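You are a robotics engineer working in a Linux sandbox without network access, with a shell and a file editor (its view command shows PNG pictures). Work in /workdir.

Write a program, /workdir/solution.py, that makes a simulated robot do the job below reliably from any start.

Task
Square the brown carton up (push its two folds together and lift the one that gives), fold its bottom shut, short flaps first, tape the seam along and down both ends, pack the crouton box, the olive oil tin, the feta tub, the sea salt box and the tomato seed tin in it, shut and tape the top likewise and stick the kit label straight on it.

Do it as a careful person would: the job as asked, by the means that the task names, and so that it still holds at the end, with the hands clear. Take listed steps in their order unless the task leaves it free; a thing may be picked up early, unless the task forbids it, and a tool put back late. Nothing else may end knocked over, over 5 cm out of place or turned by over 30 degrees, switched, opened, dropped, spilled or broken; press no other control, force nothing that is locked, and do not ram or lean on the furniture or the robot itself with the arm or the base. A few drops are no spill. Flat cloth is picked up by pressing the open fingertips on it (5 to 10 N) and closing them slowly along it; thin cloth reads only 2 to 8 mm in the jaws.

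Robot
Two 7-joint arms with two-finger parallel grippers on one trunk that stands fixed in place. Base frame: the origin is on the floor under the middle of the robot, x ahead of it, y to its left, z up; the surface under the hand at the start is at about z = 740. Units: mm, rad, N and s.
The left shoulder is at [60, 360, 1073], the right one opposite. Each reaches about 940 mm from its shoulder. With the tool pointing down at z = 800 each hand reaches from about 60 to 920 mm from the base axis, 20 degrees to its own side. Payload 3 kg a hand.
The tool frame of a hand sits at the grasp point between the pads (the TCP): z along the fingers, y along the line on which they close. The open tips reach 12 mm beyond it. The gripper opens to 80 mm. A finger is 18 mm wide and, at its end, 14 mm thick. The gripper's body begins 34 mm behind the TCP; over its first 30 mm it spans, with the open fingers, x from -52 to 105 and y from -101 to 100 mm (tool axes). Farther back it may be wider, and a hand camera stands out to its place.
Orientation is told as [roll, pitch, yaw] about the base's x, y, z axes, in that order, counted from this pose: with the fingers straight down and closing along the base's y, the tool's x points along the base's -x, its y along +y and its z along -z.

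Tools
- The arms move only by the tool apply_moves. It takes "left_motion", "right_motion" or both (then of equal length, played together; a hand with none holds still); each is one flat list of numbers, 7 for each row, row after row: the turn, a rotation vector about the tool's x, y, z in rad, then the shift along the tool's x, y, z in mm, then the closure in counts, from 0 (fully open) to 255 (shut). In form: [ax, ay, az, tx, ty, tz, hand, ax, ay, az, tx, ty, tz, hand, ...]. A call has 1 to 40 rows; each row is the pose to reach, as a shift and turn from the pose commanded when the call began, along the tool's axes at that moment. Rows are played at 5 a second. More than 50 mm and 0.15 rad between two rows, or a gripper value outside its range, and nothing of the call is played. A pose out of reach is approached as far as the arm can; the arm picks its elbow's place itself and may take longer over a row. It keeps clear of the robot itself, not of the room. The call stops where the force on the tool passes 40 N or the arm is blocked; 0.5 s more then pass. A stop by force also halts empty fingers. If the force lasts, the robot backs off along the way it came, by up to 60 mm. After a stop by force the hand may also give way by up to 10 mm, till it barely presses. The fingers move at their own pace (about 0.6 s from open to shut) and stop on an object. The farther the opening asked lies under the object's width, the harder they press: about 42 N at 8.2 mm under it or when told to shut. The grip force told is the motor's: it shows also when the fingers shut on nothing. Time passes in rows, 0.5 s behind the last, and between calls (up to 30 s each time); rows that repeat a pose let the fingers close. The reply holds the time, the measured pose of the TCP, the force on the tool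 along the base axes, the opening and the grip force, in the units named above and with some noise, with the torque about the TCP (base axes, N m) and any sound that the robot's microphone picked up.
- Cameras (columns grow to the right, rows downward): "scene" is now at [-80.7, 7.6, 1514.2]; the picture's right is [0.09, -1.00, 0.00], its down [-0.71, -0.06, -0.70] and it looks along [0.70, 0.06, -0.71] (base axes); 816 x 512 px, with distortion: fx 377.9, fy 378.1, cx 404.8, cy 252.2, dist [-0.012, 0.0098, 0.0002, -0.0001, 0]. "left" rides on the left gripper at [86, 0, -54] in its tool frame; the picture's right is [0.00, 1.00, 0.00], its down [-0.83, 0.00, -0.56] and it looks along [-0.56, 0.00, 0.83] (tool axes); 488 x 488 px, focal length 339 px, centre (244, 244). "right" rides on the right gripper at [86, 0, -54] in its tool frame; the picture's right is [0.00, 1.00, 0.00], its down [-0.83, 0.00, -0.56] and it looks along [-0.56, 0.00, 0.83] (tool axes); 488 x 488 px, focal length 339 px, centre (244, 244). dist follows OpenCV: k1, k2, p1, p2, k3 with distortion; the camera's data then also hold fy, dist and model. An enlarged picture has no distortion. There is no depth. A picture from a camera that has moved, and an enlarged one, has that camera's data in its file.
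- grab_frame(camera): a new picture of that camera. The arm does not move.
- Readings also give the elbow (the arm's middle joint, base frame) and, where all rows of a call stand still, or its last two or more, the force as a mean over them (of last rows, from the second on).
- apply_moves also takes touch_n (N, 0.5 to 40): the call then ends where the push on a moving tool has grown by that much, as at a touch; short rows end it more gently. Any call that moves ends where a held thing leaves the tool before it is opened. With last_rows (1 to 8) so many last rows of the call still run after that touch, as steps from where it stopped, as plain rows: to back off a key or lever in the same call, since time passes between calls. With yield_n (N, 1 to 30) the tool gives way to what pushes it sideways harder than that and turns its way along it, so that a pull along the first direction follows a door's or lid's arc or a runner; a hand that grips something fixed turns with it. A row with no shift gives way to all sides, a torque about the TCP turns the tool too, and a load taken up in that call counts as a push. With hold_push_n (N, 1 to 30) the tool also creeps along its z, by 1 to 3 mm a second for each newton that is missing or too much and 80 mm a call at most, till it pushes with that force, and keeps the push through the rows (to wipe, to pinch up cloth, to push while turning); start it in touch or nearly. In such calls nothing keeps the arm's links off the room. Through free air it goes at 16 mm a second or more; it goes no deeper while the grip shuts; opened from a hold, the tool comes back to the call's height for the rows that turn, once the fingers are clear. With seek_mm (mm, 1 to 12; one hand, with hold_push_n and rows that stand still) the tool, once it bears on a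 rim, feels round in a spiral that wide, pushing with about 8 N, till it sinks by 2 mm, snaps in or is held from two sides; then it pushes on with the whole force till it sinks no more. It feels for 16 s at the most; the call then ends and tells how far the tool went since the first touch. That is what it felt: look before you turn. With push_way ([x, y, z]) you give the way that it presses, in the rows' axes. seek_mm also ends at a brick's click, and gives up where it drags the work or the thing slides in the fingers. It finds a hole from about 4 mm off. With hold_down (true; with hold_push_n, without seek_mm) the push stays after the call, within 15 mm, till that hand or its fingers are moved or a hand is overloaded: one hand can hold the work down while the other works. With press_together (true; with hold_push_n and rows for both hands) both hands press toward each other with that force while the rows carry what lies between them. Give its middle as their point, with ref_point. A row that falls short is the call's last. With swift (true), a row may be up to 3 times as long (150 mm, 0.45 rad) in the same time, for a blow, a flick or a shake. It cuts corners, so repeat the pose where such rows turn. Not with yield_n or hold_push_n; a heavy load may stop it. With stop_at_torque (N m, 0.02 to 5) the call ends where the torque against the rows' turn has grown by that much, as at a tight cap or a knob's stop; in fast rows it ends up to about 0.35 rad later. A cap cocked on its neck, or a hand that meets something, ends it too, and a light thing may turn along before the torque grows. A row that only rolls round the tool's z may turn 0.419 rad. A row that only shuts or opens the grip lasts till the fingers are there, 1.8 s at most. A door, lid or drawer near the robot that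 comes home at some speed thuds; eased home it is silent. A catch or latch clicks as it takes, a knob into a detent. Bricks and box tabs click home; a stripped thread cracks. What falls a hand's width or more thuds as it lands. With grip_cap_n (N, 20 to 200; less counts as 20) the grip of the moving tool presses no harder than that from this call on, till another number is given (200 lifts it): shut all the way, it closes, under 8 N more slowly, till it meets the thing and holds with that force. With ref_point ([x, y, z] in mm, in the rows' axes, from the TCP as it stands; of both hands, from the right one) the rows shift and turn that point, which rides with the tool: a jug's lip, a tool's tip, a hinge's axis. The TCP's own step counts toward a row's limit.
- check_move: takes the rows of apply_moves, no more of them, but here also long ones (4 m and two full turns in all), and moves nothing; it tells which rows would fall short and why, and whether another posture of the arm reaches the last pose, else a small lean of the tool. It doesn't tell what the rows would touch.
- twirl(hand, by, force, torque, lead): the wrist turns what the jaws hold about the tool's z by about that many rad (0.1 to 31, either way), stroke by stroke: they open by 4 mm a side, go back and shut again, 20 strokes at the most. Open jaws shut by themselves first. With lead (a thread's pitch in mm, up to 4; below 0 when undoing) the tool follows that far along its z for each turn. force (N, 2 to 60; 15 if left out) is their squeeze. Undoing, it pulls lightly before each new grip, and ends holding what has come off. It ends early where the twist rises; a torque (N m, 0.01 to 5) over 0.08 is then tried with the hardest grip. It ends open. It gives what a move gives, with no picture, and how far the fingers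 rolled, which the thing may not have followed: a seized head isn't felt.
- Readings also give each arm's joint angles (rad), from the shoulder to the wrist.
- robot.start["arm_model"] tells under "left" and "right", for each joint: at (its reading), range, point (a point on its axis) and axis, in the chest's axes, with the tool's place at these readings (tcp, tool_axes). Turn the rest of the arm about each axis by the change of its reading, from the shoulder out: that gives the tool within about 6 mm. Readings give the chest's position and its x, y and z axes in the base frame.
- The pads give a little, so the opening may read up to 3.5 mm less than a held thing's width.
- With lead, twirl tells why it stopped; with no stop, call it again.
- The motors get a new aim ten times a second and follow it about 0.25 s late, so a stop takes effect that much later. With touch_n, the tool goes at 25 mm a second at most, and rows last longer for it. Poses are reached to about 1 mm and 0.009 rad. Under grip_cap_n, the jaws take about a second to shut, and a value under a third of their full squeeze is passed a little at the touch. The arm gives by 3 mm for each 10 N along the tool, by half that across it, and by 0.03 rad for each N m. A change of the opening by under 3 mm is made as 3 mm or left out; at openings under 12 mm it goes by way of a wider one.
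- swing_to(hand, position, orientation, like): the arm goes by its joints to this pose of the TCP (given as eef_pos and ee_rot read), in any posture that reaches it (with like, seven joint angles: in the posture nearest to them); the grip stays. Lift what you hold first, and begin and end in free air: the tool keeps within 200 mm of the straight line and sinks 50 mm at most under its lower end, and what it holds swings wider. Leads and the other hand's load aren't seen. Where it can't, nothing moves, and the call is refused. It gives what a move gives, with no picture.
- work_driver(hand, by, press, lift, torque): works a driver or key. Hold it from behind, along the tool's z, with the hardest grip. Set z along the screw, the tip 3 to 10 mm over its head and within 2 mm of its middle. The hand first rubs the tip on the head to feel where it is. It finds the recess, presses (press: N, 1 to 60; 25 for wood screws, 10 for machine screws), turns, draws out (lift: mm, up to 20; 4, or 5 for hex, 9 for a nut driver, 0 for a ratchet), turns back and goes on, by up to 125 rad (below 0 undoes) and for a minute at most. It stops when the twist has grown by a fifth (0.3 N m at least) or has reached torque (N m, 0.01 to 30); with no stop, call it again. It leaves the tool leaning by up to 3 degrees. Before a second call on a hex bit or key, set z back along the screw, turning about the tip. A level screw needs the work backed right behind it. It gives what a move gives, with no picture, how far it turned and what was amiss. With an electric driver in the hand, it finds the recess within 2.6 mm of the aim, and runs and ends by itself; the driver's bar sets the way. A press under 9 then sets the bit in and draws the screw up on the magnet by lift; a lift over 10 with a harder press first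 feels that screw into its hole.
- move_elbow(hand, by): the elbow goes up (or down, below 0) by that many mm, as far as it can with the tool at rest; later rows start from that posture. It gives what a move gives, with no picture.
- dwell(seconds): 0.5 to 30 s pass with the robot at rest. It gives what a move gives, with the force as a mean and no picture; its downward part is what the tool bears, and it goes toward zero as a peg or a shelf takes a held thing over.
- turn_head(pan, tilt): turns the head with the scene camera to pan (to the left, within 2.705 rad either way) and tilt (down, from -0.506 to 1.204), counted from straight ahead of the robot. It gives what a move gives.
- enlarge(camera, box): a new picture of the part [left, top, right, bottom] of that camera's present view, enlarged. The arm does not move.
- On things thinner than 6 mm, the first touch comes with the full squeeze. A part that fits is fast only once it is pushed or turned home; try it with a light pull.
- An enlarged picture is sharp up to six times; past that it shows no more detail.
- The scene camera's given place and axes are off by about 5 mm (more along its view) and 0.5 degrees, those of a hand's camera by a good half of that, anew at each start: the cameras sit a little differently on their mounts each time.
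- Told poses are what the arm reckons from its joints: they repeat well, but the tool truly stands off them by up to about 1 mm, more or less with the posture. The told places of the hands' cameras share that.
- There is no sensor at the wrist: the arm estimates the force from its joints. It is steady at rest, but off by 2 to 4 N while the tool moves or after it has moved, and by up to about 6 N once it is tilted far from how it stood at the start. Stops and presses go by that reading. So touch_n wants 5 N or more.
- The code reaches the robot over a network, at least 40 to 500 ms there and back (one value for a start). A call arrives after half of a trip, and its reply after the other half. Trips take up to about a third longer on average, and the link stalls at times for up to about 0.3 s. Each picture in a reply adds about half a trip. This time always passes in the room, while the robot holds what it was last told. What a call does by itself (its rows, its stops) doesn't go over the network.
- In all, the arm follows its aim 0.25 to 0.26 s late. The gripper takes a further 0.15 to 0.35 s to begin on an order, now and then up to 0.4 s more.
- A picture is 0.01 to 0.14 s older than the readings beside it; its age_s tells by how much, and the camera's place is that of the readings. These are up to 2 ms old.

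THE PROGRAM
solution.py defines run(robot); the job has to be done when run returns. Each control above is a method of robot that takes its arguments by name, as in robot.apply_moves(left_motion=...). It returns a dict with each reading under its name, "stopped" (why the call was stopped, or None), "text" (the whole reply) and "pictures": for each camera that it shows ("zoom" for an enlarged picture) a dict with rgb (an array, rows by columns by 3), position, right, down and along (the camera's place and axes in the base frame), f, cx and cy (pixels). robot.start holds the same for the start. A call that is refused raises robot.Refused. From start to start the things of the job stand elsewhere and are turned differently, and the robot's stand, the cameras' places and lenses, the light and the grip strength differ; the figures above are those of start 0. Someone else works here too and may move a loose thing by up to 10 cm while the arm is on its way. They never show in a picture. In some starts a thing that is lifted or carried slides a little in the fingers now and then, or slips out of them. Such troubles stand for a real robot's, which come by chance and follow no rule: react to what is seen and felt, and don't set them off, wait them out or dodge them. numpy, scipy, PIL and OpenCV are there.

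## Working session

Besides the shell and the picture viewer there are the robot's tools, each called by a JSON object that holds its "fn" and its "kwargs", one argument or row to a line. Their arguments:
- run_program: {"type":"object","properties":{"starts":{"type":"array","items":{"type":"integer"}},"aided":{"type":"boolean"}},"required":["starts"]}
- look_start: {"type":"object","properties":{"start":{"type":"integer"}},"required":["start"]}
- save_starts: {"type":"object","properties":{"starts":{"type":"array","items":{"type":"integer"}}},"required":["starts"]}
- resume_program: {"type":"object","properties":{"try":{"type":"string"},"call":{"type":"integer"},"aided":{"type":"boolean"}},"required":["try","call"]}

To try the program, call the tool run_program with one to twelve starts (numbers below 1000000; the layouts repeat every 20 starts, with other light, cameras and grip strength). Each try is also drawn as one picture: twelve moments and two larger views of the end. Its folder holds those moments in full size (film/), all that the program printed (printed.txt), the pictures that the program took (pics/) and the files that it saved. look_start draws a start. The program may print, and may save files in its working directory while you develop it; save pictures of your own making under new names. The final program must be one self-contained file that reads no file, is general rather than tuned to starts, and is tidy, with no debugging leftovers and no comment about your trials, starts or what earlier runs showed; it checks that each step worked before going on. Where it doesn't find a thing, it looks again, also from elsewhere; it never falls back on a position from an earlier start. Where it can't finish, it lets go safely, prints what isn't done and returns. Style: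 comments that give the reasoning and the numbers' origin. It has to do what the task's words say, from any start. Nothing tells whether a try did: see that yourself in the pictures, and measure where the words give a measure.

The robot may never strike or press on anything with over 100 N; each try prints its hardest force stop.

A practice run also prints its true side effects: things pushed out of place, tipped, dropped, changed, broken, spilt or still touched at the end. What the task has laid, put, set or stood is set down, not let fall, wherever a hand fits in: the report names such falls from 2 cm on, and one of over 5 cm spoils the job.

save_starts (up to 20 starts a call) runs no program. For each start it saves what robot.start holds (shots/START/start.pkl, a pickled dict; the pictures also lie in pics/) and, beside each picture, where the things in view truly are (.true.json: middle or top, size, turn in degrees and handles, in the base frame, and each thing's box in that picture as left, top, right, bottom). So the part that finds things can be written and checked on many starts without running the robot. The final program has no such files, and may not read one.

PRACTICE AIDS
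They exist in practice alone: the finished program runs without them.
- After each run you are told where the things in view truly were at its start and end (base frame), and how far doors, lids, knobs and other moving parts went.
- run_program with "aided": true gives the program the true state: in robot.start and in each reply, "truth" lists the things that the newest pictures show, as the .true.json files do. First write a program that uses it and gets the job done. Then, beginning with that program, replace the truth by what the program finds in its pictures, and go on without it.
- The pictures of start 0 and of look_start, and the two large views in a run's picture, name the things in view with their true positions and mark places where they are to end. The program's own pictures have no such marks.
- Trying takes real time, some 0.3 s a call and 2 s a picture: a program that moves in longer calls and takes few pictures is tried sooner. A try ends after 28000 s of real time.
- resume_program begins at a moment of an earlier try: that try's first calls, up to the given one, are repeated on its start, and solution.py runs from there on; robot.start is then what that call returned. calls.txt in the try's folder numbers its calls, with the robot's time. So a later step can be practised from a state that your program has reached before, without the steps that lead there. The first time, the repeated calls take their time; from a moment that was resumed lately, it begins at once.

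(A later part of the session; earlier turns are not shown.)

```bash
cd /workdir && grep -n "AGAIN" runs/118_start136/log.txt | head -20; sed -n '/AGAIN put_in/,$p' runs/118_start136/log.txt | head -150 | cut -c1-220
```

```text
351:# AGAIN put_in (left hand): the held thing left the tool ['put_in:2851', 'pick:2170', 'lift:493', 'ease:487', 'move:448']
# AGAIN put_in (left hand): the held thing left the tool ['put_in:2851', 'pick:2170', 'lift:493', 'ease:487', 'move:448']
312 withdraw<attempt<pack<attempt t589.3 l:520 271 910 F -1 -0 -2 o0 r:379 -541 1099 F -1 0 1 o80
313 move<jaws<let_go<withdraw<attempt<pack<attempt t591.3 l:520 271 910 F -1 -1 -2 o14 r:379 -541 1099 F -1 0 0 o80
314 move<ease<withdraw<attempt<pack<attempt t594.1 l:519 271 960 F 1 -1 -1 o14 r:379 -541 1099 F -1 0 0 o80
315 move<ease<withdraw<attempt<pack<attempt t596.1 l:519 272 1077 F -1 -1 -0 o14 r:379 -541 1099 F -0 0 1 o80
316 swing<travel<go<see_packed<put_in<attempt<pack<attempt t598.6 l:647 -25 1010 F -0 -1 -0 o14 r:379 -541 1099 F 0 1 -1 o80
317 move<travel<go<see_packed<put_in<attempt<pack<attempt t600.2 l:648 -24 1009 F 0 -1 -1 o80 r:378 -541 1099 F 0 1 -0 o80
318 hand<see_packed<put_in<attempt<pack<attempt 
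319 move<see_packed<put_in<attempt<pack<attempt t602.5 l:624 41 1011 F -1 -3 -1 o80 r:379 -541 1099 F -0 0 -1 o80
320 hand<see_carton<see_packed<put_in<attempt<pack<attempt 
321 scene<see_carton<see_packed<put_in<attempt<pack<attempt 
# carton 612 -0 20.0 -0.2 0 0 0 -0 False q0.71 TRUE C 692 30 792 y-70 t90 bbf=90 btf=1 bw=90 fbf=90 lbf=90 lw=90 rbf=90 rw=90
# packed crouton box False true 8 269 760 -3 0
322 move<ease<lift<find_again<pick<put_in<attempt<pack<attempt t605.5 l:624 41 1030 F -0 -1 -0 o80 r:378 -541 1099 F -0 0 -1 o80
323 swing<travel<go<find_again<pick<put_in<attempt<pack<attempt t608.1 l:570 363 1110 F -1 -1 -1 o80 r:379 -541 1099 F -0 0 -0 o80
324 swing<travel<go<find_again<pick<put_in<attempt<pack<attempt t610.6 l:380 540 1100 F -1 -0 0 o80 r:378 -541 1099 F 0 0 -1 o80
325 move<travel<go<find_again<pick<put_in<attempt<pack<attempt t611.8 l:380 540 1100 F -1 -1 0 o80 r:379 -541 1099 F 0 0 -1 o80
326 swing<travel<go<find_again<pick<put_in<attempt<pack<attempt t613.0 l:380 540 1100 F -1 -2 -0 o80 r:380 -540 1100 F -0 0 -1 o80
327 move<travel<go<find_again<pick<put_in<attempt<pack<attempt t614.2 l:380 540 1100 F -1 -2 -0 o80 r:381 -540 1100 F -1 -0 -1 o80
328 scene<overview<find_again<pick<put_in<attempt<pack<attempt 
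329 scene<overview<find_again<pick<put_in<attempt<pack<attempt 
330 scene<overview<find_again<pick<put_in<attempt<pack<attempt 
331 hand<find_again<pick<put_in<attempt<pack<attempt 
332 hand<find_again<pick<put_in<attempt<pack<attempt 
333 swing<travel<go<draw_out<pick<put_in<attempt<pack<attempt t624.3 l:380 540 1100 F -2 -2 0 o80 r:629 -433 1084 F 0 -0 -1 o80
334 swing<travel<go<draw_out<pick<put_in<attempt<pack<attempt t626.5 l:380 540 1100 F -1 -1 1 o80 r:768 -164 922 F 1 1 -0 o80
335 move<travel<go<draw_out<pick<put_in<attempt<pack<attempt t628.9 l:380 540 1100 F -1 -1 1 o80 r:770 -164 922 F 1 0 -0 o12
336 hand<look<draw_out<pick<put_in<attempt<pack<attempt 
337 scene<look<draw_out<pick<put_in<attempt<pack<attempt 
338 move<ease<lift<find_again<look<draw_out<pick<put_in<attempt<pack<attempt t633.2 l:380 540 1100 F -1 -1 0 o80 r:770 -164 1030 F -0 -1 -1 o12
339 swing<travel<go<find_again<look<draw_out<pick<put_in<attempt<pack<attempt t634.1 l:380 540 1100 F -1 -0 0 o80 r:770 -164 1030 F -0 -1 -2 o12
340 move<travel<go<find_again<look<draw_out<pick<put_in<attempt<pack<attempt t635.3 l:380 540 1100 F -1 -0 -0 o80 r:770 -164 1030 F -0 -1 -2 o12
341 swing<travel<go<find_again<look<draw_out<pick<put_in<attempt<pack<attempt t638.1 l:380 540 1100 F -1 0 -0 o80 r:622 -435 1138 F -0 0 -1 o12
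342 swing<travel<go<find_again<look<draw_out<pick<put_in<attempt<pack<attempt t640.2 l:380 540 1100 F -1 -1 -1 o80 r:380 -540 1100 F -0 1 0 o12
343 move<travel<go<find_again<look<draw_out<pick<put_in<attempt<pack<attempt t642.6 l:380 540 1100 F -1 -1 -1 o80 r:380 -540 1100 F -0 1 -0 o80
344 scene<overview<find_again<look<draw_out<pick<put_in<attempt<pack<attempt 
345 scene<overview<find_again<look<draw_out<pick<put_in<attempt<pack<attempt 
346 scene<overview<find_again<look<draw_out<pick<put_in<attempt<pack<attempt 
347 hand<find_again<look<draw_out<pick<put_in<attempt<pack<attempt 
348 hand<find_again<look<draw_out<pick<put_in<attempt<pack<attempt 
349 swing<travel<go<draw_out<pick<put_in<attempt<pack<attempt t652.4 l:380 540 1100 F -0 -1 -1 o80 r:628 -433 1091 F 1 2 -2 o80
350 swing<travel<go<draw_out<pick<put_in<attempt<pack<attempt t655.2 l:380 540 1100 F -0 -1 -0 o80 r:769 -165 922 F -1 -0 0 o80
351 move<travel<go<draw_out<pick<put_in<attempt<pack<attempt t657.7 l:380 540 1100 F -0 -2 -0 o80 r:769 -162 922 F -0 -0 -0 o12
352 hand<look<draw_out<pick<put_in<attempt<pack<attempt 
353 scene<look<draw_out<pick<put_in<attempt<pack<attempt 
354 move<ease<lift<find_again<look<draw_out<pick<put_in<attempt<pack<attempt t662.0 l:380 540 1100 F -0 -1 0 o80 r:769 -163 1031 F 1 0 -1 o12
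355 swing<travel<go<find_again<look<draw_out<pick<put_in<attempt<pack<attempt t663.0 l:380 540 1100 F 0 -2 0 o80 r:769 -163 1030 F 1 0 -1 o12
356 move<travel<go<find_again<look<draw_out<pick<put_in<attempt<pack<attempt t664.1 l:380 540 1100 F 0 -2 1 o80 r:769 -163 1030 F 1 0 -1 o12
357 swing<travel<go<find_again<look<draw_out<pick<put_in<attempt<pack<attempt t667.0 l:380 540 1100 F -1 -2 0 o80 r:621 -435 1138 F -2 1 -0 o12
358 swing<travel<go<find_again<look<draw_out<pick<put_in<attempt<pack<attempt t669.0 l:380 540 1100 F -1 -1 0 o80 r:380 -539 1100 F 1 2 -0 o12
359 move<travel<go<find_again<look<draw_out<pick<put_in<attempt<pack<attempt t671.1 l:380 540 1100 F -1 -1 -1 o80 r:380 -540 1100 F 0 1 0 o80
360 scene<overview<find_again<look<draw_out<pick<put_in<attempt<pack<attempt 
361 scene<overview<find_again<look<draw_out<pick<put_in<attempt<pack<attempt 
362 scene<overview<find_again<look<draw_out<pick<put_in<attempt<pack<attempt 
363 hand<find_again<look<draw_out<pick<put_in<attempt<pack<attempt 
364 hand<find_again<look<draw_out<pick<put_in<attempt<pack<attempt 
365 swing<travel<go<draw_out<pick<put_in<attempt<pack<attempt t680.8 l:380 540 1100 F -0 -1 -0 o80 r:628 -431 1092 F -0 -1 -0 o80
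366 swing<travel<go<draw_out<pick<put_in<attempt<pack<attempt t682.9 l:380 540 1100 F -0 -0 0 o80 r:768 -164 922 F -1 0 -0 o80
367 move<travel<go<draw_out<pick<put_in<attempt<pack<attempt t684.6 l:380 540 1100 F -0 -0 1 o80 r:769 -164 922 F -1 -0 -1 o12
368 hand<look<draw_out<pick<put_in<attempt<pack<attempt 
369 scene<look<draw_out<pick<put_in<attempt<pack<attempt 
370 move<ease<lift<find_again<look<draw_out<pick<put_in<attempt<pack<attempt t689.0 l:380 540 1100 F -1 -1 0 o80 r:769 -165 1031 F 1 -0 0 o12
371 swing<travel<go<find_again<look<draw_out<pick<put_in<attempt<pack<attempt t690.0 l:380 540 1100 F -1 -1 0 o80 r:769 -164 1030 F 1 -0 0 o12
372 move<travel<go<find_again<look<draw_out<pick<put_in<attempt<pack<attempt t691.1 l:380 540 1100 F -1 -1 0 o80 r:769 -164 1030 F 0 -0 0 o12
373 swing<travel<go<find_again<look<draw_out<pick<put_in<attempt<pack<attempt t694.0 l:380 540 1100 F -1 -1 -1 o80 r:622 -434 1137 F -0 1 -1 o12
374 swing<travel<go<find_again<look<draw_out<pick<put_in<attempt<pack<attempt t696.0 l:380 540 1100 F -1 -1 1 o80 r:380 -539 1100 F 1 -0 -1 o12
375 move<travel<go<find_again<look<draw_out<pick<put_in<attempt<pack<attempt t698.5 l:380 540 1100 F -1 -1 1 o80 r:379 -541 1101 F 1 -0 -1 o80
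376 scene<overview<find_again<look<draw_out<pick<put_in<attempt<pack<attempt 
377 scene<overview<find_again<look<draw_out<pick<put_in<attempt<pack<attempt 
378 scene<overview<find_again<look<draw_out<pick<put_in<attempt<pack<attempt 
379 hand<find_again<look<draw_out<pick<put_in<attempt<pack<attempt 
380 hand<find_again<look<draw_out<pick<put_in<attempt<pack<attempt 
381 swing<travel<go<draw_out<pick<put_in<attempt<pack<attempt t708.2 l:380 540 1100 F -1 -1 0 o80 r:628 -433 1092 F 0 0 -1 o80
382 swing<travel<go<draw_out<pick<put_in<attempt<pack<attempt t711.0 l:380 540 1100 F -1 -1 -1 o80 r:769 -165 922 F -1 -1 -0 o80
383 move<travel<go<draw_out<pick<put_in<attempt<pack<attempt t713.4 l:380 540 1100 F -1 -1 -1 o80 r:769 -163 921 F -1 1 0 o12
384 hand<look<draw_out<pick<put_in<attempt<pack<attempt 
385 scene<look<draw_out<pick<put_in<attempt<pack<attempt 
386 move<ease<lift<find_again<look<draw_out<pick<put_in<attempt<pack<attempt t717.8 l:380 540 1100 F -1 -1 -0 o80 r:769 -163 1031 F 0 -0 -1 o12
387 swing<travel<go<find_again<look<draw_out<pick<put_in<attempt<pack<attempt t718.8 l:380 540 1100 F -1 -1 -0 o80 r:770 -163 1031 F 0 -0 -2 o12
388 move<travel<go<find_again<look<draw_out<pick<put_in<attempt<pack<attempt t720.0 l:380 540 1100 F -1 -1 -0 o80 r:770 -163 1031 F 0 -0 -1 o12
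389 swing<travel<go<find_again<look<draw_out<pick<put_in<attempt<pack<attempt t722.2 l:380 540 1100 F -1 -1 -1 o80 r:621 -436 1138 F -1 -0 -0 o12
390 swing<travel<go<find_again<look<draw_out<pick<put_in<attempt<pack<attempt t724.4 l:380 540 1100 F -2 -0 -0 o80 r:380 -540 1100 F -0 -0 -1 o12
391 move<travel<go<find_again<look<draw_out<pick<put_in<attempt<pack<attempt t726.0 l:380 540 1100 F -2 -0 0 o80 r:380 -540 1100 F -0 0 -0 o80
392 scene<overview<find_again<look<draw_out<pick<put_in<attempt<pack<attempt 
393 scene<overview<find_again<look<draw_out<pick<put_in<attempt<pack<attempt 
394 scene<overview<find_again<look<draw_out<pick<put_in<attempt<pack<attempt 
395 hand<find_again<look<draw_out<pick<put_in<attempt<pack<attempt 
396 hand<find_again<look<draw_out<pick<put_in<attempt<pack<attempt 
397 swing<travel<go<draw_out<pick<put_in<attempt<pack<attempt t736.3 l:380 540 1100 F -1 -1 -0 o80 r:628 -434 1092 F -1 1 -1 o80
398 swing<travel<go<draw_out<pick<put_in<attempt<pack<attempt t738.3 l:380 540 1100 F -1 -1 -0 o80 r:769 -165 922 F -0 -0 0 o80
399 move<travel<go<draw_out<pick<put_in<attempt<pack<attempt t740.8 l:380 540 1100 F -1 -1 -0 o80 r:769 -163 922 F 0 -0 -1 o13
400 hand<look<draw_out<pick<put_in<attempt<pack<attempt 
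401 scene<look<draw_out<pick<put_in<attempt<pack<attempt 
402 move<ease<lift<find_again<look<draw_out<pick<put_in<attempt<pack<attempt t745.0 l:380 540 1100 F -0 -1 -0 o80 r:768 -163 1030 F -1 1 -1 o13
403 swing<travel<go<find_again<look<draw_out<pick<put_in<attempt<pack<attempt t746.0 l:380 540 1100 F -0 -1 -0 o80 r:768 -163 1030 F -1 1 -2 o13
404 move<travel<go<find_again<look<draw_out<pick<put_in<attempt<pack<attempt t747.2 l:380 540 1100 F -0 -1 -1 o80 r:768 -163 1030 F -1 1 -2 o13
405 swing<travel<go<find_again<look<draw_out<pick<put_in<attempt<pack<attempt t749.3 l:380 540 1100 F -0 -1 -0 o80 r:620 -436 1137 F 0 0 1 o13
406 swing<travel<go<find_again<look<draw_out<pick<put_in<attempt<pack<attempt t751.5 l:380 540 1100 F -0 -1 -0 o80 r:380 -540 1100 F 1 0 0 o13
407 move<travel<go<find_again<look<draw_out<pick<put_in<attempt<pack<attempt t753.1 l:380 540 1100 F -1 -1 -0 o80 r:380 -540 1100 F 0 2 -1 o80
408 scene<overview<find_again<look<draw_out<pick<put_in<attempt<pack<attempt 
409 scene<overview<find_again<look<draw_out<pick<put_in<attempt<pack<attempt 
410 scene<overview<find_again<look<draw_out<pick<put_in<attempt<pack<attempt 
411 hand<find_again<look<draw_out<pick<put_in<attempt<pack<attempt 
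412 hand<find_again<look<draw_out<pick<put_in<attempt<pack<attempt 
413 swing<travel<go<draw_out<pick<put_in<attempt<pack<attempt t763.7 l:380 540 1100 F -1 -0 0 o80 r:628 -432 1091 F 1 -0 1 o80
414 swing<travel<go<draw_out<pick<put_in<attempt<pack<attempt t765.8 l:380 540 1100 F -0 -0 -0 o80 r:769 -165 922 F 0 0 1 o80
415 move<travel<go<draw_out<pick<put_in<attempt<pack<attempt t767.5 l:380 540 1100 F -0 -0 -0 o80 r:769 -163 922 F -0 0 0 o12
416 hand<look<draw_out<pick<put_in<attempt<pack<attempt 
417 scene<look<draw_out<pick<put_in<attempt<pack<attempt 
418 move<ease<lift<find_again<look<draw_out<pick<put_in<attempt<pack<attempt t772.4 l:380 540 1100 F -1 -1 -1 o80 r:768 -163 1030 F 1 0 1 o12
419 swing<travel<go<find_again<look<draw_out<pick<put_in<attempt<pack<attempt t773.4 l:380 540 1100 F -0 -1 -1 o80 r:769 -163 1030 F 1 0 1 o12
420 move<travel<go<find_again<look<draw_out<pick<put_in<attempt<pack<attempt t774.7 l:380 540 1100 F -1 -0 -1 o80 r:768 -163 1030 F 1 0 1 o12
421 swing<travel<go<find_again<look<draw_out<pick<put_in<attempt<pack<attempt t777.4 l:380 540 1100 F -0 -1 -1 o80 r:621 -434 1137 F 0 1 -1 o12
422 swing<travel<go<find_again<look<draw_out<pick<put_in<attempt<pack<attempt t780.2 l:380 540 1100 F -1 -2 0 o80 r:380 -540 1100 F 0 -0 0 o12
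423 move<travel<go<find_again<look<draw_out<pick<put_in<attempt<pack<attempt t782.6 l:380 540 1100 F -1 -1 0 o80 r:380 -540 1099 F 0 -0 0 o80
424 scene<overview<find_again<look<draw_out<pick<put_in<attempt<pack<attempt 
425 scene<overview<find_again<look<draw_out<pick<put_in<attempt<pack<attempt 
426 scene<overview<find_again<look<draw_out<pick<put_in<attempt<pack<attempt 
427 hand<find_again<look<draw_out<pick<put_in<attempt<pack<attempt 
428 hand<find_again<look<draw_out<pick<put_in<attempt<pack<attempt 
429 swing<travel<go<draw_out<pick<put_in<attempt<pack<attempt t792.0 l:380 540 1100 F -2 -1 1 o80 r:628 -432 1092 F -0 0 -0 o80
430 swing<travel<go<draw_out<pick<put_in<attempt<pack<attempt t794.8 l:380 540 1100 F -2 -1 -0 o80 r:769 -164 922 F 0 1 -1 o80
431 move<travel<go<draw_out<pick<put_in<attempt<pack<attempt t797.4 l:380 540 1100 F -2 -1 -0 o80 r:769 -163 922 F 1 -1 0 o12
432 hand<look<draw_out<pick<put_in<attempt<pack<attempt 
433 scene<look<draw_out<pick<put_in<attempt<pack<attempt 
434 move<ease<lift<find_again<look<draw_out<pick<put_in<attempt<pack<attempt t801.6 l:380 540 1100 F -2 -2 -0 o80 r:768 -164 1030 F 1 1 -1 o12
435 swing<travel<go<find_again<look<draw_out<pick<put_in<attempt<pack<attempt t802.6 l:380 540 1100 F -1 -2 -0 o80 r:768 -164 1030 F 1 1 -1 o12
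436 move<travel<go<find_again<look<draw_out<pick<put_in<attempt<pack<attempt t803.7 l:380 540 1100 F -2 -2 -0 o80 r:768 -163 1030 F 1 1 -1 o12
437 swing<travel<go<find_again<look<draw_out<pick<put_in<attempt<pack<attempt t806.5 l:380 540 1100 F -1 -1 -1 o80 r:621 -435 1138 F 2 1 0 o12
438 swing<travel<go<find_again<look<draw_out<pick<put_in<attempt<pack<attempt t809.3 l:380 540 1100 F -1 -0 -1 o80 r:381 -540 1100 F 1 -1 -1 o12
439 move<travel<go<find_again<look<draw_out<pick<put_in<attempt<pack<attempt t810.9 l:380 540 1100 F -1 -0 -1 o80 r:380 -540 1100 F -0 1 -0 o80
440 scene<overview<find_again<look<draw_out<pick<put_in<attempt<pack<attempt 
441 scene<overview<find_again<look<draw_out<pick<put_in<attempt<pack<attempt 
442 scene<overview<find_again<look<draw_out<pick<put_in<attempt<pack<attempt 
443 hand<find_again<look<draw_out<pick<put_in<attempt<pack<attempt 
444 hand<find_again<look<draw_out<pick<put_in<attempt<pack<attempt 
445 swing<travel<go<draw_out<pick<put_in<attempt<pack<attempt t821.2 l:380 540 1100 F -1 -1 -1 o80 r:628 -433 1092 F 1 1 0 o80
446 swing<travel<go<draw_out<pick<put_in<attempt<pack<attempt t823.4 l:380 540 1100 F -1 -0 1 o80 r:769 -164 922 F 1 0 -1 o80
447 move<travel<go<draw_out<pick<put_in<attempt<pack<attempt t825.8 l:380 540 1100 F -0 -1 1 o80 r:769 -163 923 F -0 0 0 o12
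448 hand<look<draw_out<pick<put_in<attempt<pack<attempt 
449 scene<look<draw_out<pick<put_in<attempt<pack<attempt 
450 move<ease<lift<find_again<look<draw_out<pick<put_in<attempt<pack<attempt t829.9 l:380 540 1100 F -1 -1 1 o80 r:769 -163 1030 F -1 1 -0 o12
451 swing<travel<go<find_again<look<draw_out<pick<put_in<attempt<pack<attempt t830.9 l:380 540 1100 F -1 -1 1 o80 r:769 -163 1030 F -1 1 -0 o12
452 move<travel<go<find_again<look<draw_out<pick<put_in<attempt<pack<attempt t832.1 l:380 540 1100 F -1 -1 0 o80 r:769 -163 1030 F -1 1 -0 o12
453 swing<travel<go<find_again<look<draw_out<pick<put_in<attempt<pack<attempt t834.1 l:380 540 1100 F -1 -0 0 o80 r:620 -436 1136 F 0 -1 -0 o12
454 swing<travel<go<find_again<look<draw_out<pick<put_in<attempt<pack<attempt t836.3 l:380 540 1100 F -1 -1 -0 o80 r:380 -540 1100 F 0 -1 -0 o12
455 move<travel<go<find_again<look<draw_out<pick<put_in<attempt<pack<attempt t838.0 l:380 540 1100 F -1 -1 -1 o80 r:380 -540 1101 F -1 -0 -1 o80
456 scene<overview<find_again<look<draw_out<pick<put_in<attempt<pack<attempt 
457 scene<overview<find_again<look<draw_out<pick<put_in<attempt<pack<attempt 
458 scene<overview<find_again<look<draw_out<pick<put_in<attempt<pack<attempt 
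```

```bash
cd /workdir && cat src/55_goods.py; cat src/70_pack.py
```

```text
# ---------------------------------------------------------------------------------------------
# Handling the goods

GENTLE = 20  # the lightest grip there is; the goods are light cartons and tubs


def drag(arms, force, **paths):
    """Press on a thing with the fingertips and draw it along: they hold better than the table does."""
    arms.move(25, **{h: [shifted(p[0], 14 * Z)] for h, p in paths.items()})
    arms.move(CREEP, **{h: [shifted(p[0], 4 * Z)] for h, p in paths.items()})
    if arms.press(force, 16, **{h: -Z for h in paths}):
        arms.move(**{h: [shifted(s, arms.aim[h][0] - p[0][0]) for s in p] for h, p in paths.items()})
    arms.nudge(**{h: 12 * Z for h in paths})
    arms.nudge(FAST, **{h: 90 * Z for h in paths})


def hand_for(box):
    return 'left' if box.centre[1] > -60 else 'right'


def easiest(hand, options, blocks):
    """Of several paths, the one with most room for the hand and most freedom for the arm."""
    def worth(path):
        freedom = margin(blocks, **{hand: [shifted(path[0], 70 * Z)] + path})
        return min(gap_to(blocks, *path), 14) + np.interp(freedom, (-1, 0, 0.4), (-150, 0, 10))

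    return max(options, key=worth)


def dragging(hand, top, by, blocks, leans):
    """The path of fingertips that draw a thing along by its top. They lie as flat on it as room and reach allow."""
    paths = []
    for lean in leans:
        frame = ry(-lean) @ DOWN @ rz(180 * (lean > 25))  # leaning further, the camera must be on the upper side
        presses = [(top + 12 * Z, rz(yaw) @ frame, 12) for yaw in range(-180, 180, 15)]
        path = easiest(hand, [[p, shifted(p, by)] for p in presses], blocks)
        if gap_to(blocks, *path) > 7 and margin(blocks, **{hand: [shifted(path[0], 70 * Z)] + path}) > 0.1:
            return path
        paths.append(path)
    return easiest(hand, paths, blocks)


def draw_out(job, name):
    """Slide one of the goods to where the hand has room to grasp it. If it is hemmed in, a neighbour goes first."""
    def slid(*without):
        """Where it would go without these things, and whether it could be grasped there."""
        goal = job.round_about(name, *without).for_good(box, hand, job.clutter, sliding=True)
        return goal, graspable(goal, job.blocks(name, *without))

    box, hand = job.seen[name], hand_for(job.seen[name])
    goal, helps = slid()
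    if not helps:
        others = GOODS.keys() & job.room.things.keys() - {name}
        for other in sorted(others, key=lambda n: norm(job.seen[n].centre - box.centre)):
            if graspable(job.seen[other], job.blocks(other)) and slid(other)[1]:
                return job.attempt(set_aside, other, skin(standing(box.centre, 0, (260, 260, 1))))
    by = goal.centre - box.centre
    path = dragging(hand, box.at((0, 0, box.half[2])), by, job.blocks(name), (0, 12))
    job.go(**{hand: [shifted(path[0], 70 * Z)] + path})
    if job.look(name, [hand]) < 12:
        box = job.seen[name]
        drag(job.arms, 6, **{hand: [shifted(p, box.at((0, 0, box.half[2] + 12)) - path[0][0]) for p in path]})
        job.put(name, Box(box.centre + by, box.axes, 2 * box.half))


def tipping(box, step):
    """A grasp that leans one way, and the steps that tip the block the other way, well past its balance."""
    edge = box.centre - box.half[2] * Z - box.half[0] * step[1][:, 0]
    step = step[0], step[1] @ ry(-22), step[2]
    return [step] + [placed(shifted(step, -edge, 0), edge, rotmat(np.radians(a) * step[1][:, 1]))
                     for a in range(11, 56, 11)]


def pick(job, name):
    """Take one of the goods from the table; tells with which hand. The grip is its block in the tool's axes."""
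    arms = job.arms
    for hand, held in job.held.items():
        if held == name:
            return hand
    for _ in range(8):
        if name not in job.room.things:
            job.find_again(name)
        hand = hand_for(job.seen[name])

        def grasps():
            """What has fallen on its side or end is laid flat, unless it fits into the carton as it is."""
            box = job.seen[name]
            return [tipping(box, step) if box.half[2] > box.half[0] else [step]
                    for step in (grasp(box, 0), grasp(box, 180))]

        path = easiest(hand, grasps(), job.blocks(name))
        if gap_to(job.blocks(name), path[0]) < 7:
            draw_out(job, name)
            continue
        job.go(**{hand: [shifted(path[0], 70 * Z)] + path})
        arms.jaws(rest=0, cap=200, **{hand: path[0][2]})
        if job.look(name, [hand]) > 25:
            continue
        box, (step, *tips) = job.seen[name], min(grasps(), key=lambda g: distance(g[0], path[0])[1])
        if gap_to(job.blocks(name), step) < 4:
            continue
        arms.move(25, **{hand: [shifted(step, 45 * Z), shifted(step, 24 * Z)]})
        if not arms.move(touch=10, **{hand: [step]}):
            arms.jaws(cap=GENTLE, **{hand: 0})
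            if tips:
                arms.move(6, **{hand: tips})
                job.remove(name)
            elif abs(arms.opening(hand) + 1.5 - 2 * box.half[1]) < 5:
                p, r = arms.pose(hand)
                job.hold(hand, name, Box((box.centre - p) @ r * (1, 0, 1), r.T @ box.axes, 2 * box.half),
                         [(0, 0, 14, norm(box.half))])
                arms.move(**{hand: [shifted(step, 20 * Z, 0)]})
                arms.lift(TABLE + 170, hand)
                return hand
            arms.jaws(**{hand: step[2]})
        arms.nudge(25, **{hand: 70 * Z})
    raise Unfinished(f'cannot pick up the {name}')


def set_aside(job, name, *avoid):
    """Put one of the goods down where it is out of the way of the work, and of further points to avoid."""
    arms = job.arms
    hand = pick(job, name)
    box = job.round_about().for_good(job.seen[name], hand, job.clutter, [*job.zones, *avoid])
    step = easiest(hand, [[grasp(box, turned)] for turned in (0, 180)], job.blocks())[0]
    job.go(**{hand: [shifted(step, 70 * Z, 0), step]})
    arms.move(25, **{hand: [shifted(step, 15 * Z, 0)]})
    arms.move(CREEP, touch=8, **{hand: [shifted(step, 0, 0)]})
    job.let_go(hand, step[2])
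    arms.nudge(25, **{hand: 70 * Z})
    job.put(name, box)


def clear_for(job, *choices):
    job.zones = [choice.zone for choice in choices]
    for name in GOODS:
        if any(name in choice.hinder for choice in choices):
            job.attempt(set_aside, name)


# ---------------------------------------------------------------------------------------------
# Turning the carton upright and packing it

def turn_upright(job):
    arms, c = job.arms, job.carton
    if not c.bottom_up:
        return
    job.look_round()
    height, before, landing, packing = job.room.for_turning(np.r_[c.xy, c.yaw])
    note('turn', height, *[f'[{_f(c.place)}] {c.cost:.0f} {c.hinder or ""}' for c in (before, landing, packing)])  # DEV
    clear_for(job, before, landing, packing)
    goal = Carton(landing.place[:2], landing.place[2], False, -c.skew)

    def grip(gap, up=0):
        return wall_grip(np.r_[c.xy, height + up], c.yaw, 0, gap)

    job.go(**pair([grip(18, 130)] + turn_over(c, goal, height)))
    if job.see_carton(HANDS) > 7:
        job.look_at_carton(job.carton)
        raise Stopped('the carton has been moved')
    job.carton = c
    arms.move(25, **pair([grip(18, 35)]))
    arms.move(**pair([grip(12), grip(6)]))
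    free = {h: arms.force(h) for h in HANDS}  # DEV
    arms.move(CREEP, **pair([grip(-3.3)]))
    note('wall grip', [_f((arms.force(h) - free[h]) @ c.frame) for h in HANDS])  # DEV
    *way, stood = turn_over(c, goal, height)
    job.aloft = True
    arms.move(18, **pair(way + [[shifted(s, 35 * Z) for s in stood]]))
    job.carton, job.work_place = goal, packing.place
    arms.move(**pair([[shifted(s, 8 * Z) for s in stood]]))
    arms.move(CREEP, **pair([stood]))
    job.aloft = False
    apart = {h: SIDE[h] * goal.frame @ Y for h in HANDS}
    arms.nudge(6, **{h: 18 * apart[h] for h in HANDS})
    arms.nudge(25, **{h: 130 * Z + 20 * apart[h] for h in HANDS})


FLOOR = TABLE + 2 * CARD  # on the short flaps; between them the floor is one layer lower
RIM = TABLE + 98  # the underside of the short flaps when they are shut


def see_packed(job, name, hand):
    """Look down into the carton for one of the goods, and note where it lies in it."""
    job.packed.pop(name, None)
    looks = [job.carton.inside(y, CARRY_LEVEL, 80) for y in (-35, 35)]  # two pictures tell how high it lies
    job.go(**{hand: looks})
    views = [job.eyes.hand(hand)]
    job.arms.move(25, **{hand: looks[1:]})
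    job.see_carton([hand])
    c, views = job.carton, views + job.views[:1]
    walls = [standing(np.multiply(out, (SHORT / 2 + 60, LONG / 2 + 60)), 0, (*(420 - 300 * np.abs(out)), 185))
             for out in ((1, 0), (-1, 0), (0, 1), (0, -1))]  # thick, to shut out all that lies round the carton
    others = [c.box(b) for b in walls + list(job.packed.values())]
    box = find_good(name, views, near(c.xy, 150), others, FLOOR - 2)
    if box:
        job.packed[name] = Box((box.centre - np.r_[c.xy, 0]) @ c.frame, c.frame.T @ box.axes, 2 * box.half)
    t = _P.truth[name]; note('packed', name, name in job.packed and _f([*job.packed[name].centre, job.packed[name].yaw(), 2 * job.packed[name].half[2]]), 'true', _f((np.array(t['centre']) - c.origin * (1, 1, 0)) @ c.frame), round(t['yaw'] - c.yaw), t['tilt'])  # DEV
    return name in job.packed


def push_to_end(job, hand, end, box):
    """The hand is too long to reach the ends; but jaws that open behind a thing push it there."""
    arms, c = job.arms, job.carton
    width, over = 2 * box.half[1], top_of(box) + 20
    arms.move(20, **{hand: [c.inside(0, over + 20, arms.aim[hand][2])]})
    arms.jaws(cap=200, **{hand: 0})
    arms.move(**{hand: [c.inside(-end * 26, over, 0, -end * 10)]})
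    if arms.move(touch=9, **{hand: [c.inside(-end * 26, LOWEST, 0, -end * 10)]}):
        # There is no room behind it, so the fingertips draw it along by its top.
        arms.move(6, **{hand: [shifted(arms.aim[hand], c.frame @ (0, end * y, -2)) for y in (0, 35)]})
    else:
        last = end * (LONG / 2 - 4 - width - 54)  # a finger's outer face is 54 from the middle of the open jaws
        spreading = [c.inside(last * u, LOWEST, 80 * u) for u in np.linspace(0, 1, 12)]
        arms.move(6, **{hand: [c.inside(0, LOWEST, 0)] + spreading})
        arms.move(6, **{hand: [c.inside(0, LOWEST + 5, 60)]})


def lower_in(job, hand, end):
    """Set the thing down in the middle, on what lies there, or a little toward an end. Returns its block."""
    arms, held = job.arms, job.grip[hand]
    floor = max([FLOOR - CARD * (end == 0)] + [top_of(b) for b in job.packed.values()
                                              if b.distance(np.array([26, end * 20, b.centre[2]])) < 12])
    level = max(LOWEST, floor + held.centre[2] + held.half[2])
    c = job.come_to_carton(lambda c: {hand: c.reaching_in(level, end)})
    arms.move(25, **{hand: [c.inside(0, TABLE + 180, 0)]})
    # Its fingers may have let the thing slide down, so the hand feels for the floor.
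    if not arms.move(touch=9, **{hand: [c.inside(0, level + 24, 0), c.inside(end * 20, level + 10, 0, end * 9)]}):
        arms.move(CREEP, touch=7, **{hand: [c.inside(end * 20, level, 0, end * 9)]})
    note('lowered', 'level %.1f' % level, _f(arms.pose(hand)[0], 1), _f(arms.force(hand) @ c.frame), _f(arms.joints(hand), 1))  # DEV
    if arms.pose(hand)[0][2] > level + 19:
        raise Stopped('something is in the way in the carton')
    job.let_go(hand, 2 * held.half[1] + 12)
    return standing((26, end * 28), 0, 2 * held.half, floor)


def put_in(job, name, end):
    """Pack one of the goods, unless it is there already, and see that it lies where it should."""
    def settle(box):
        if end:
            push_to_end(job, hand, end, box)
        arms.move(20, **{hand: [job.carton.inside(0, z, arms.aim[hand][2]) for z in (top_of(box) + 30, CARRY_LEVEL)]})
        if not see_packed(job, name, hand):
            raise Stopped(f'the {name} is not in the carton')

    arms, hand = job.arms, hand_for(job.seen[name])
    job.stand_by(*[h for h in HANDS if h != hand and abs(arms.aim[h][0][1]) < 400])
    lost = name not in job.room.things and name not in job.held.values()
    if not (lost and see_packed(job, name, hand)):
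        hand = pick(job, name)
        settle(lower_in(job, hand, end))
    for _ in range(3 * abs(end)):
        if (end * job.packed[name].corners()[:, 1]).min() < 50:  # the open jaws will need that room in the middle
            job.go(**{hand: job.carton.reaching_in(LOWEST, end)})
            settle(job.packed[name])
    if top_of(job.packed[name]) > RIM:
        raise Unfinished(f'the {name} stands too high in the carton')


def pack(job):
    """The two long things go to the ends; the other three are stacked between them, 90 mm high."""
    for name, end in zip(GOODS, (1, -1, 0, 0, 0)):
        if name not in job.packed:
            job.attempt(put_in, name, end)
    job.look_at_carton(job.carton)
```

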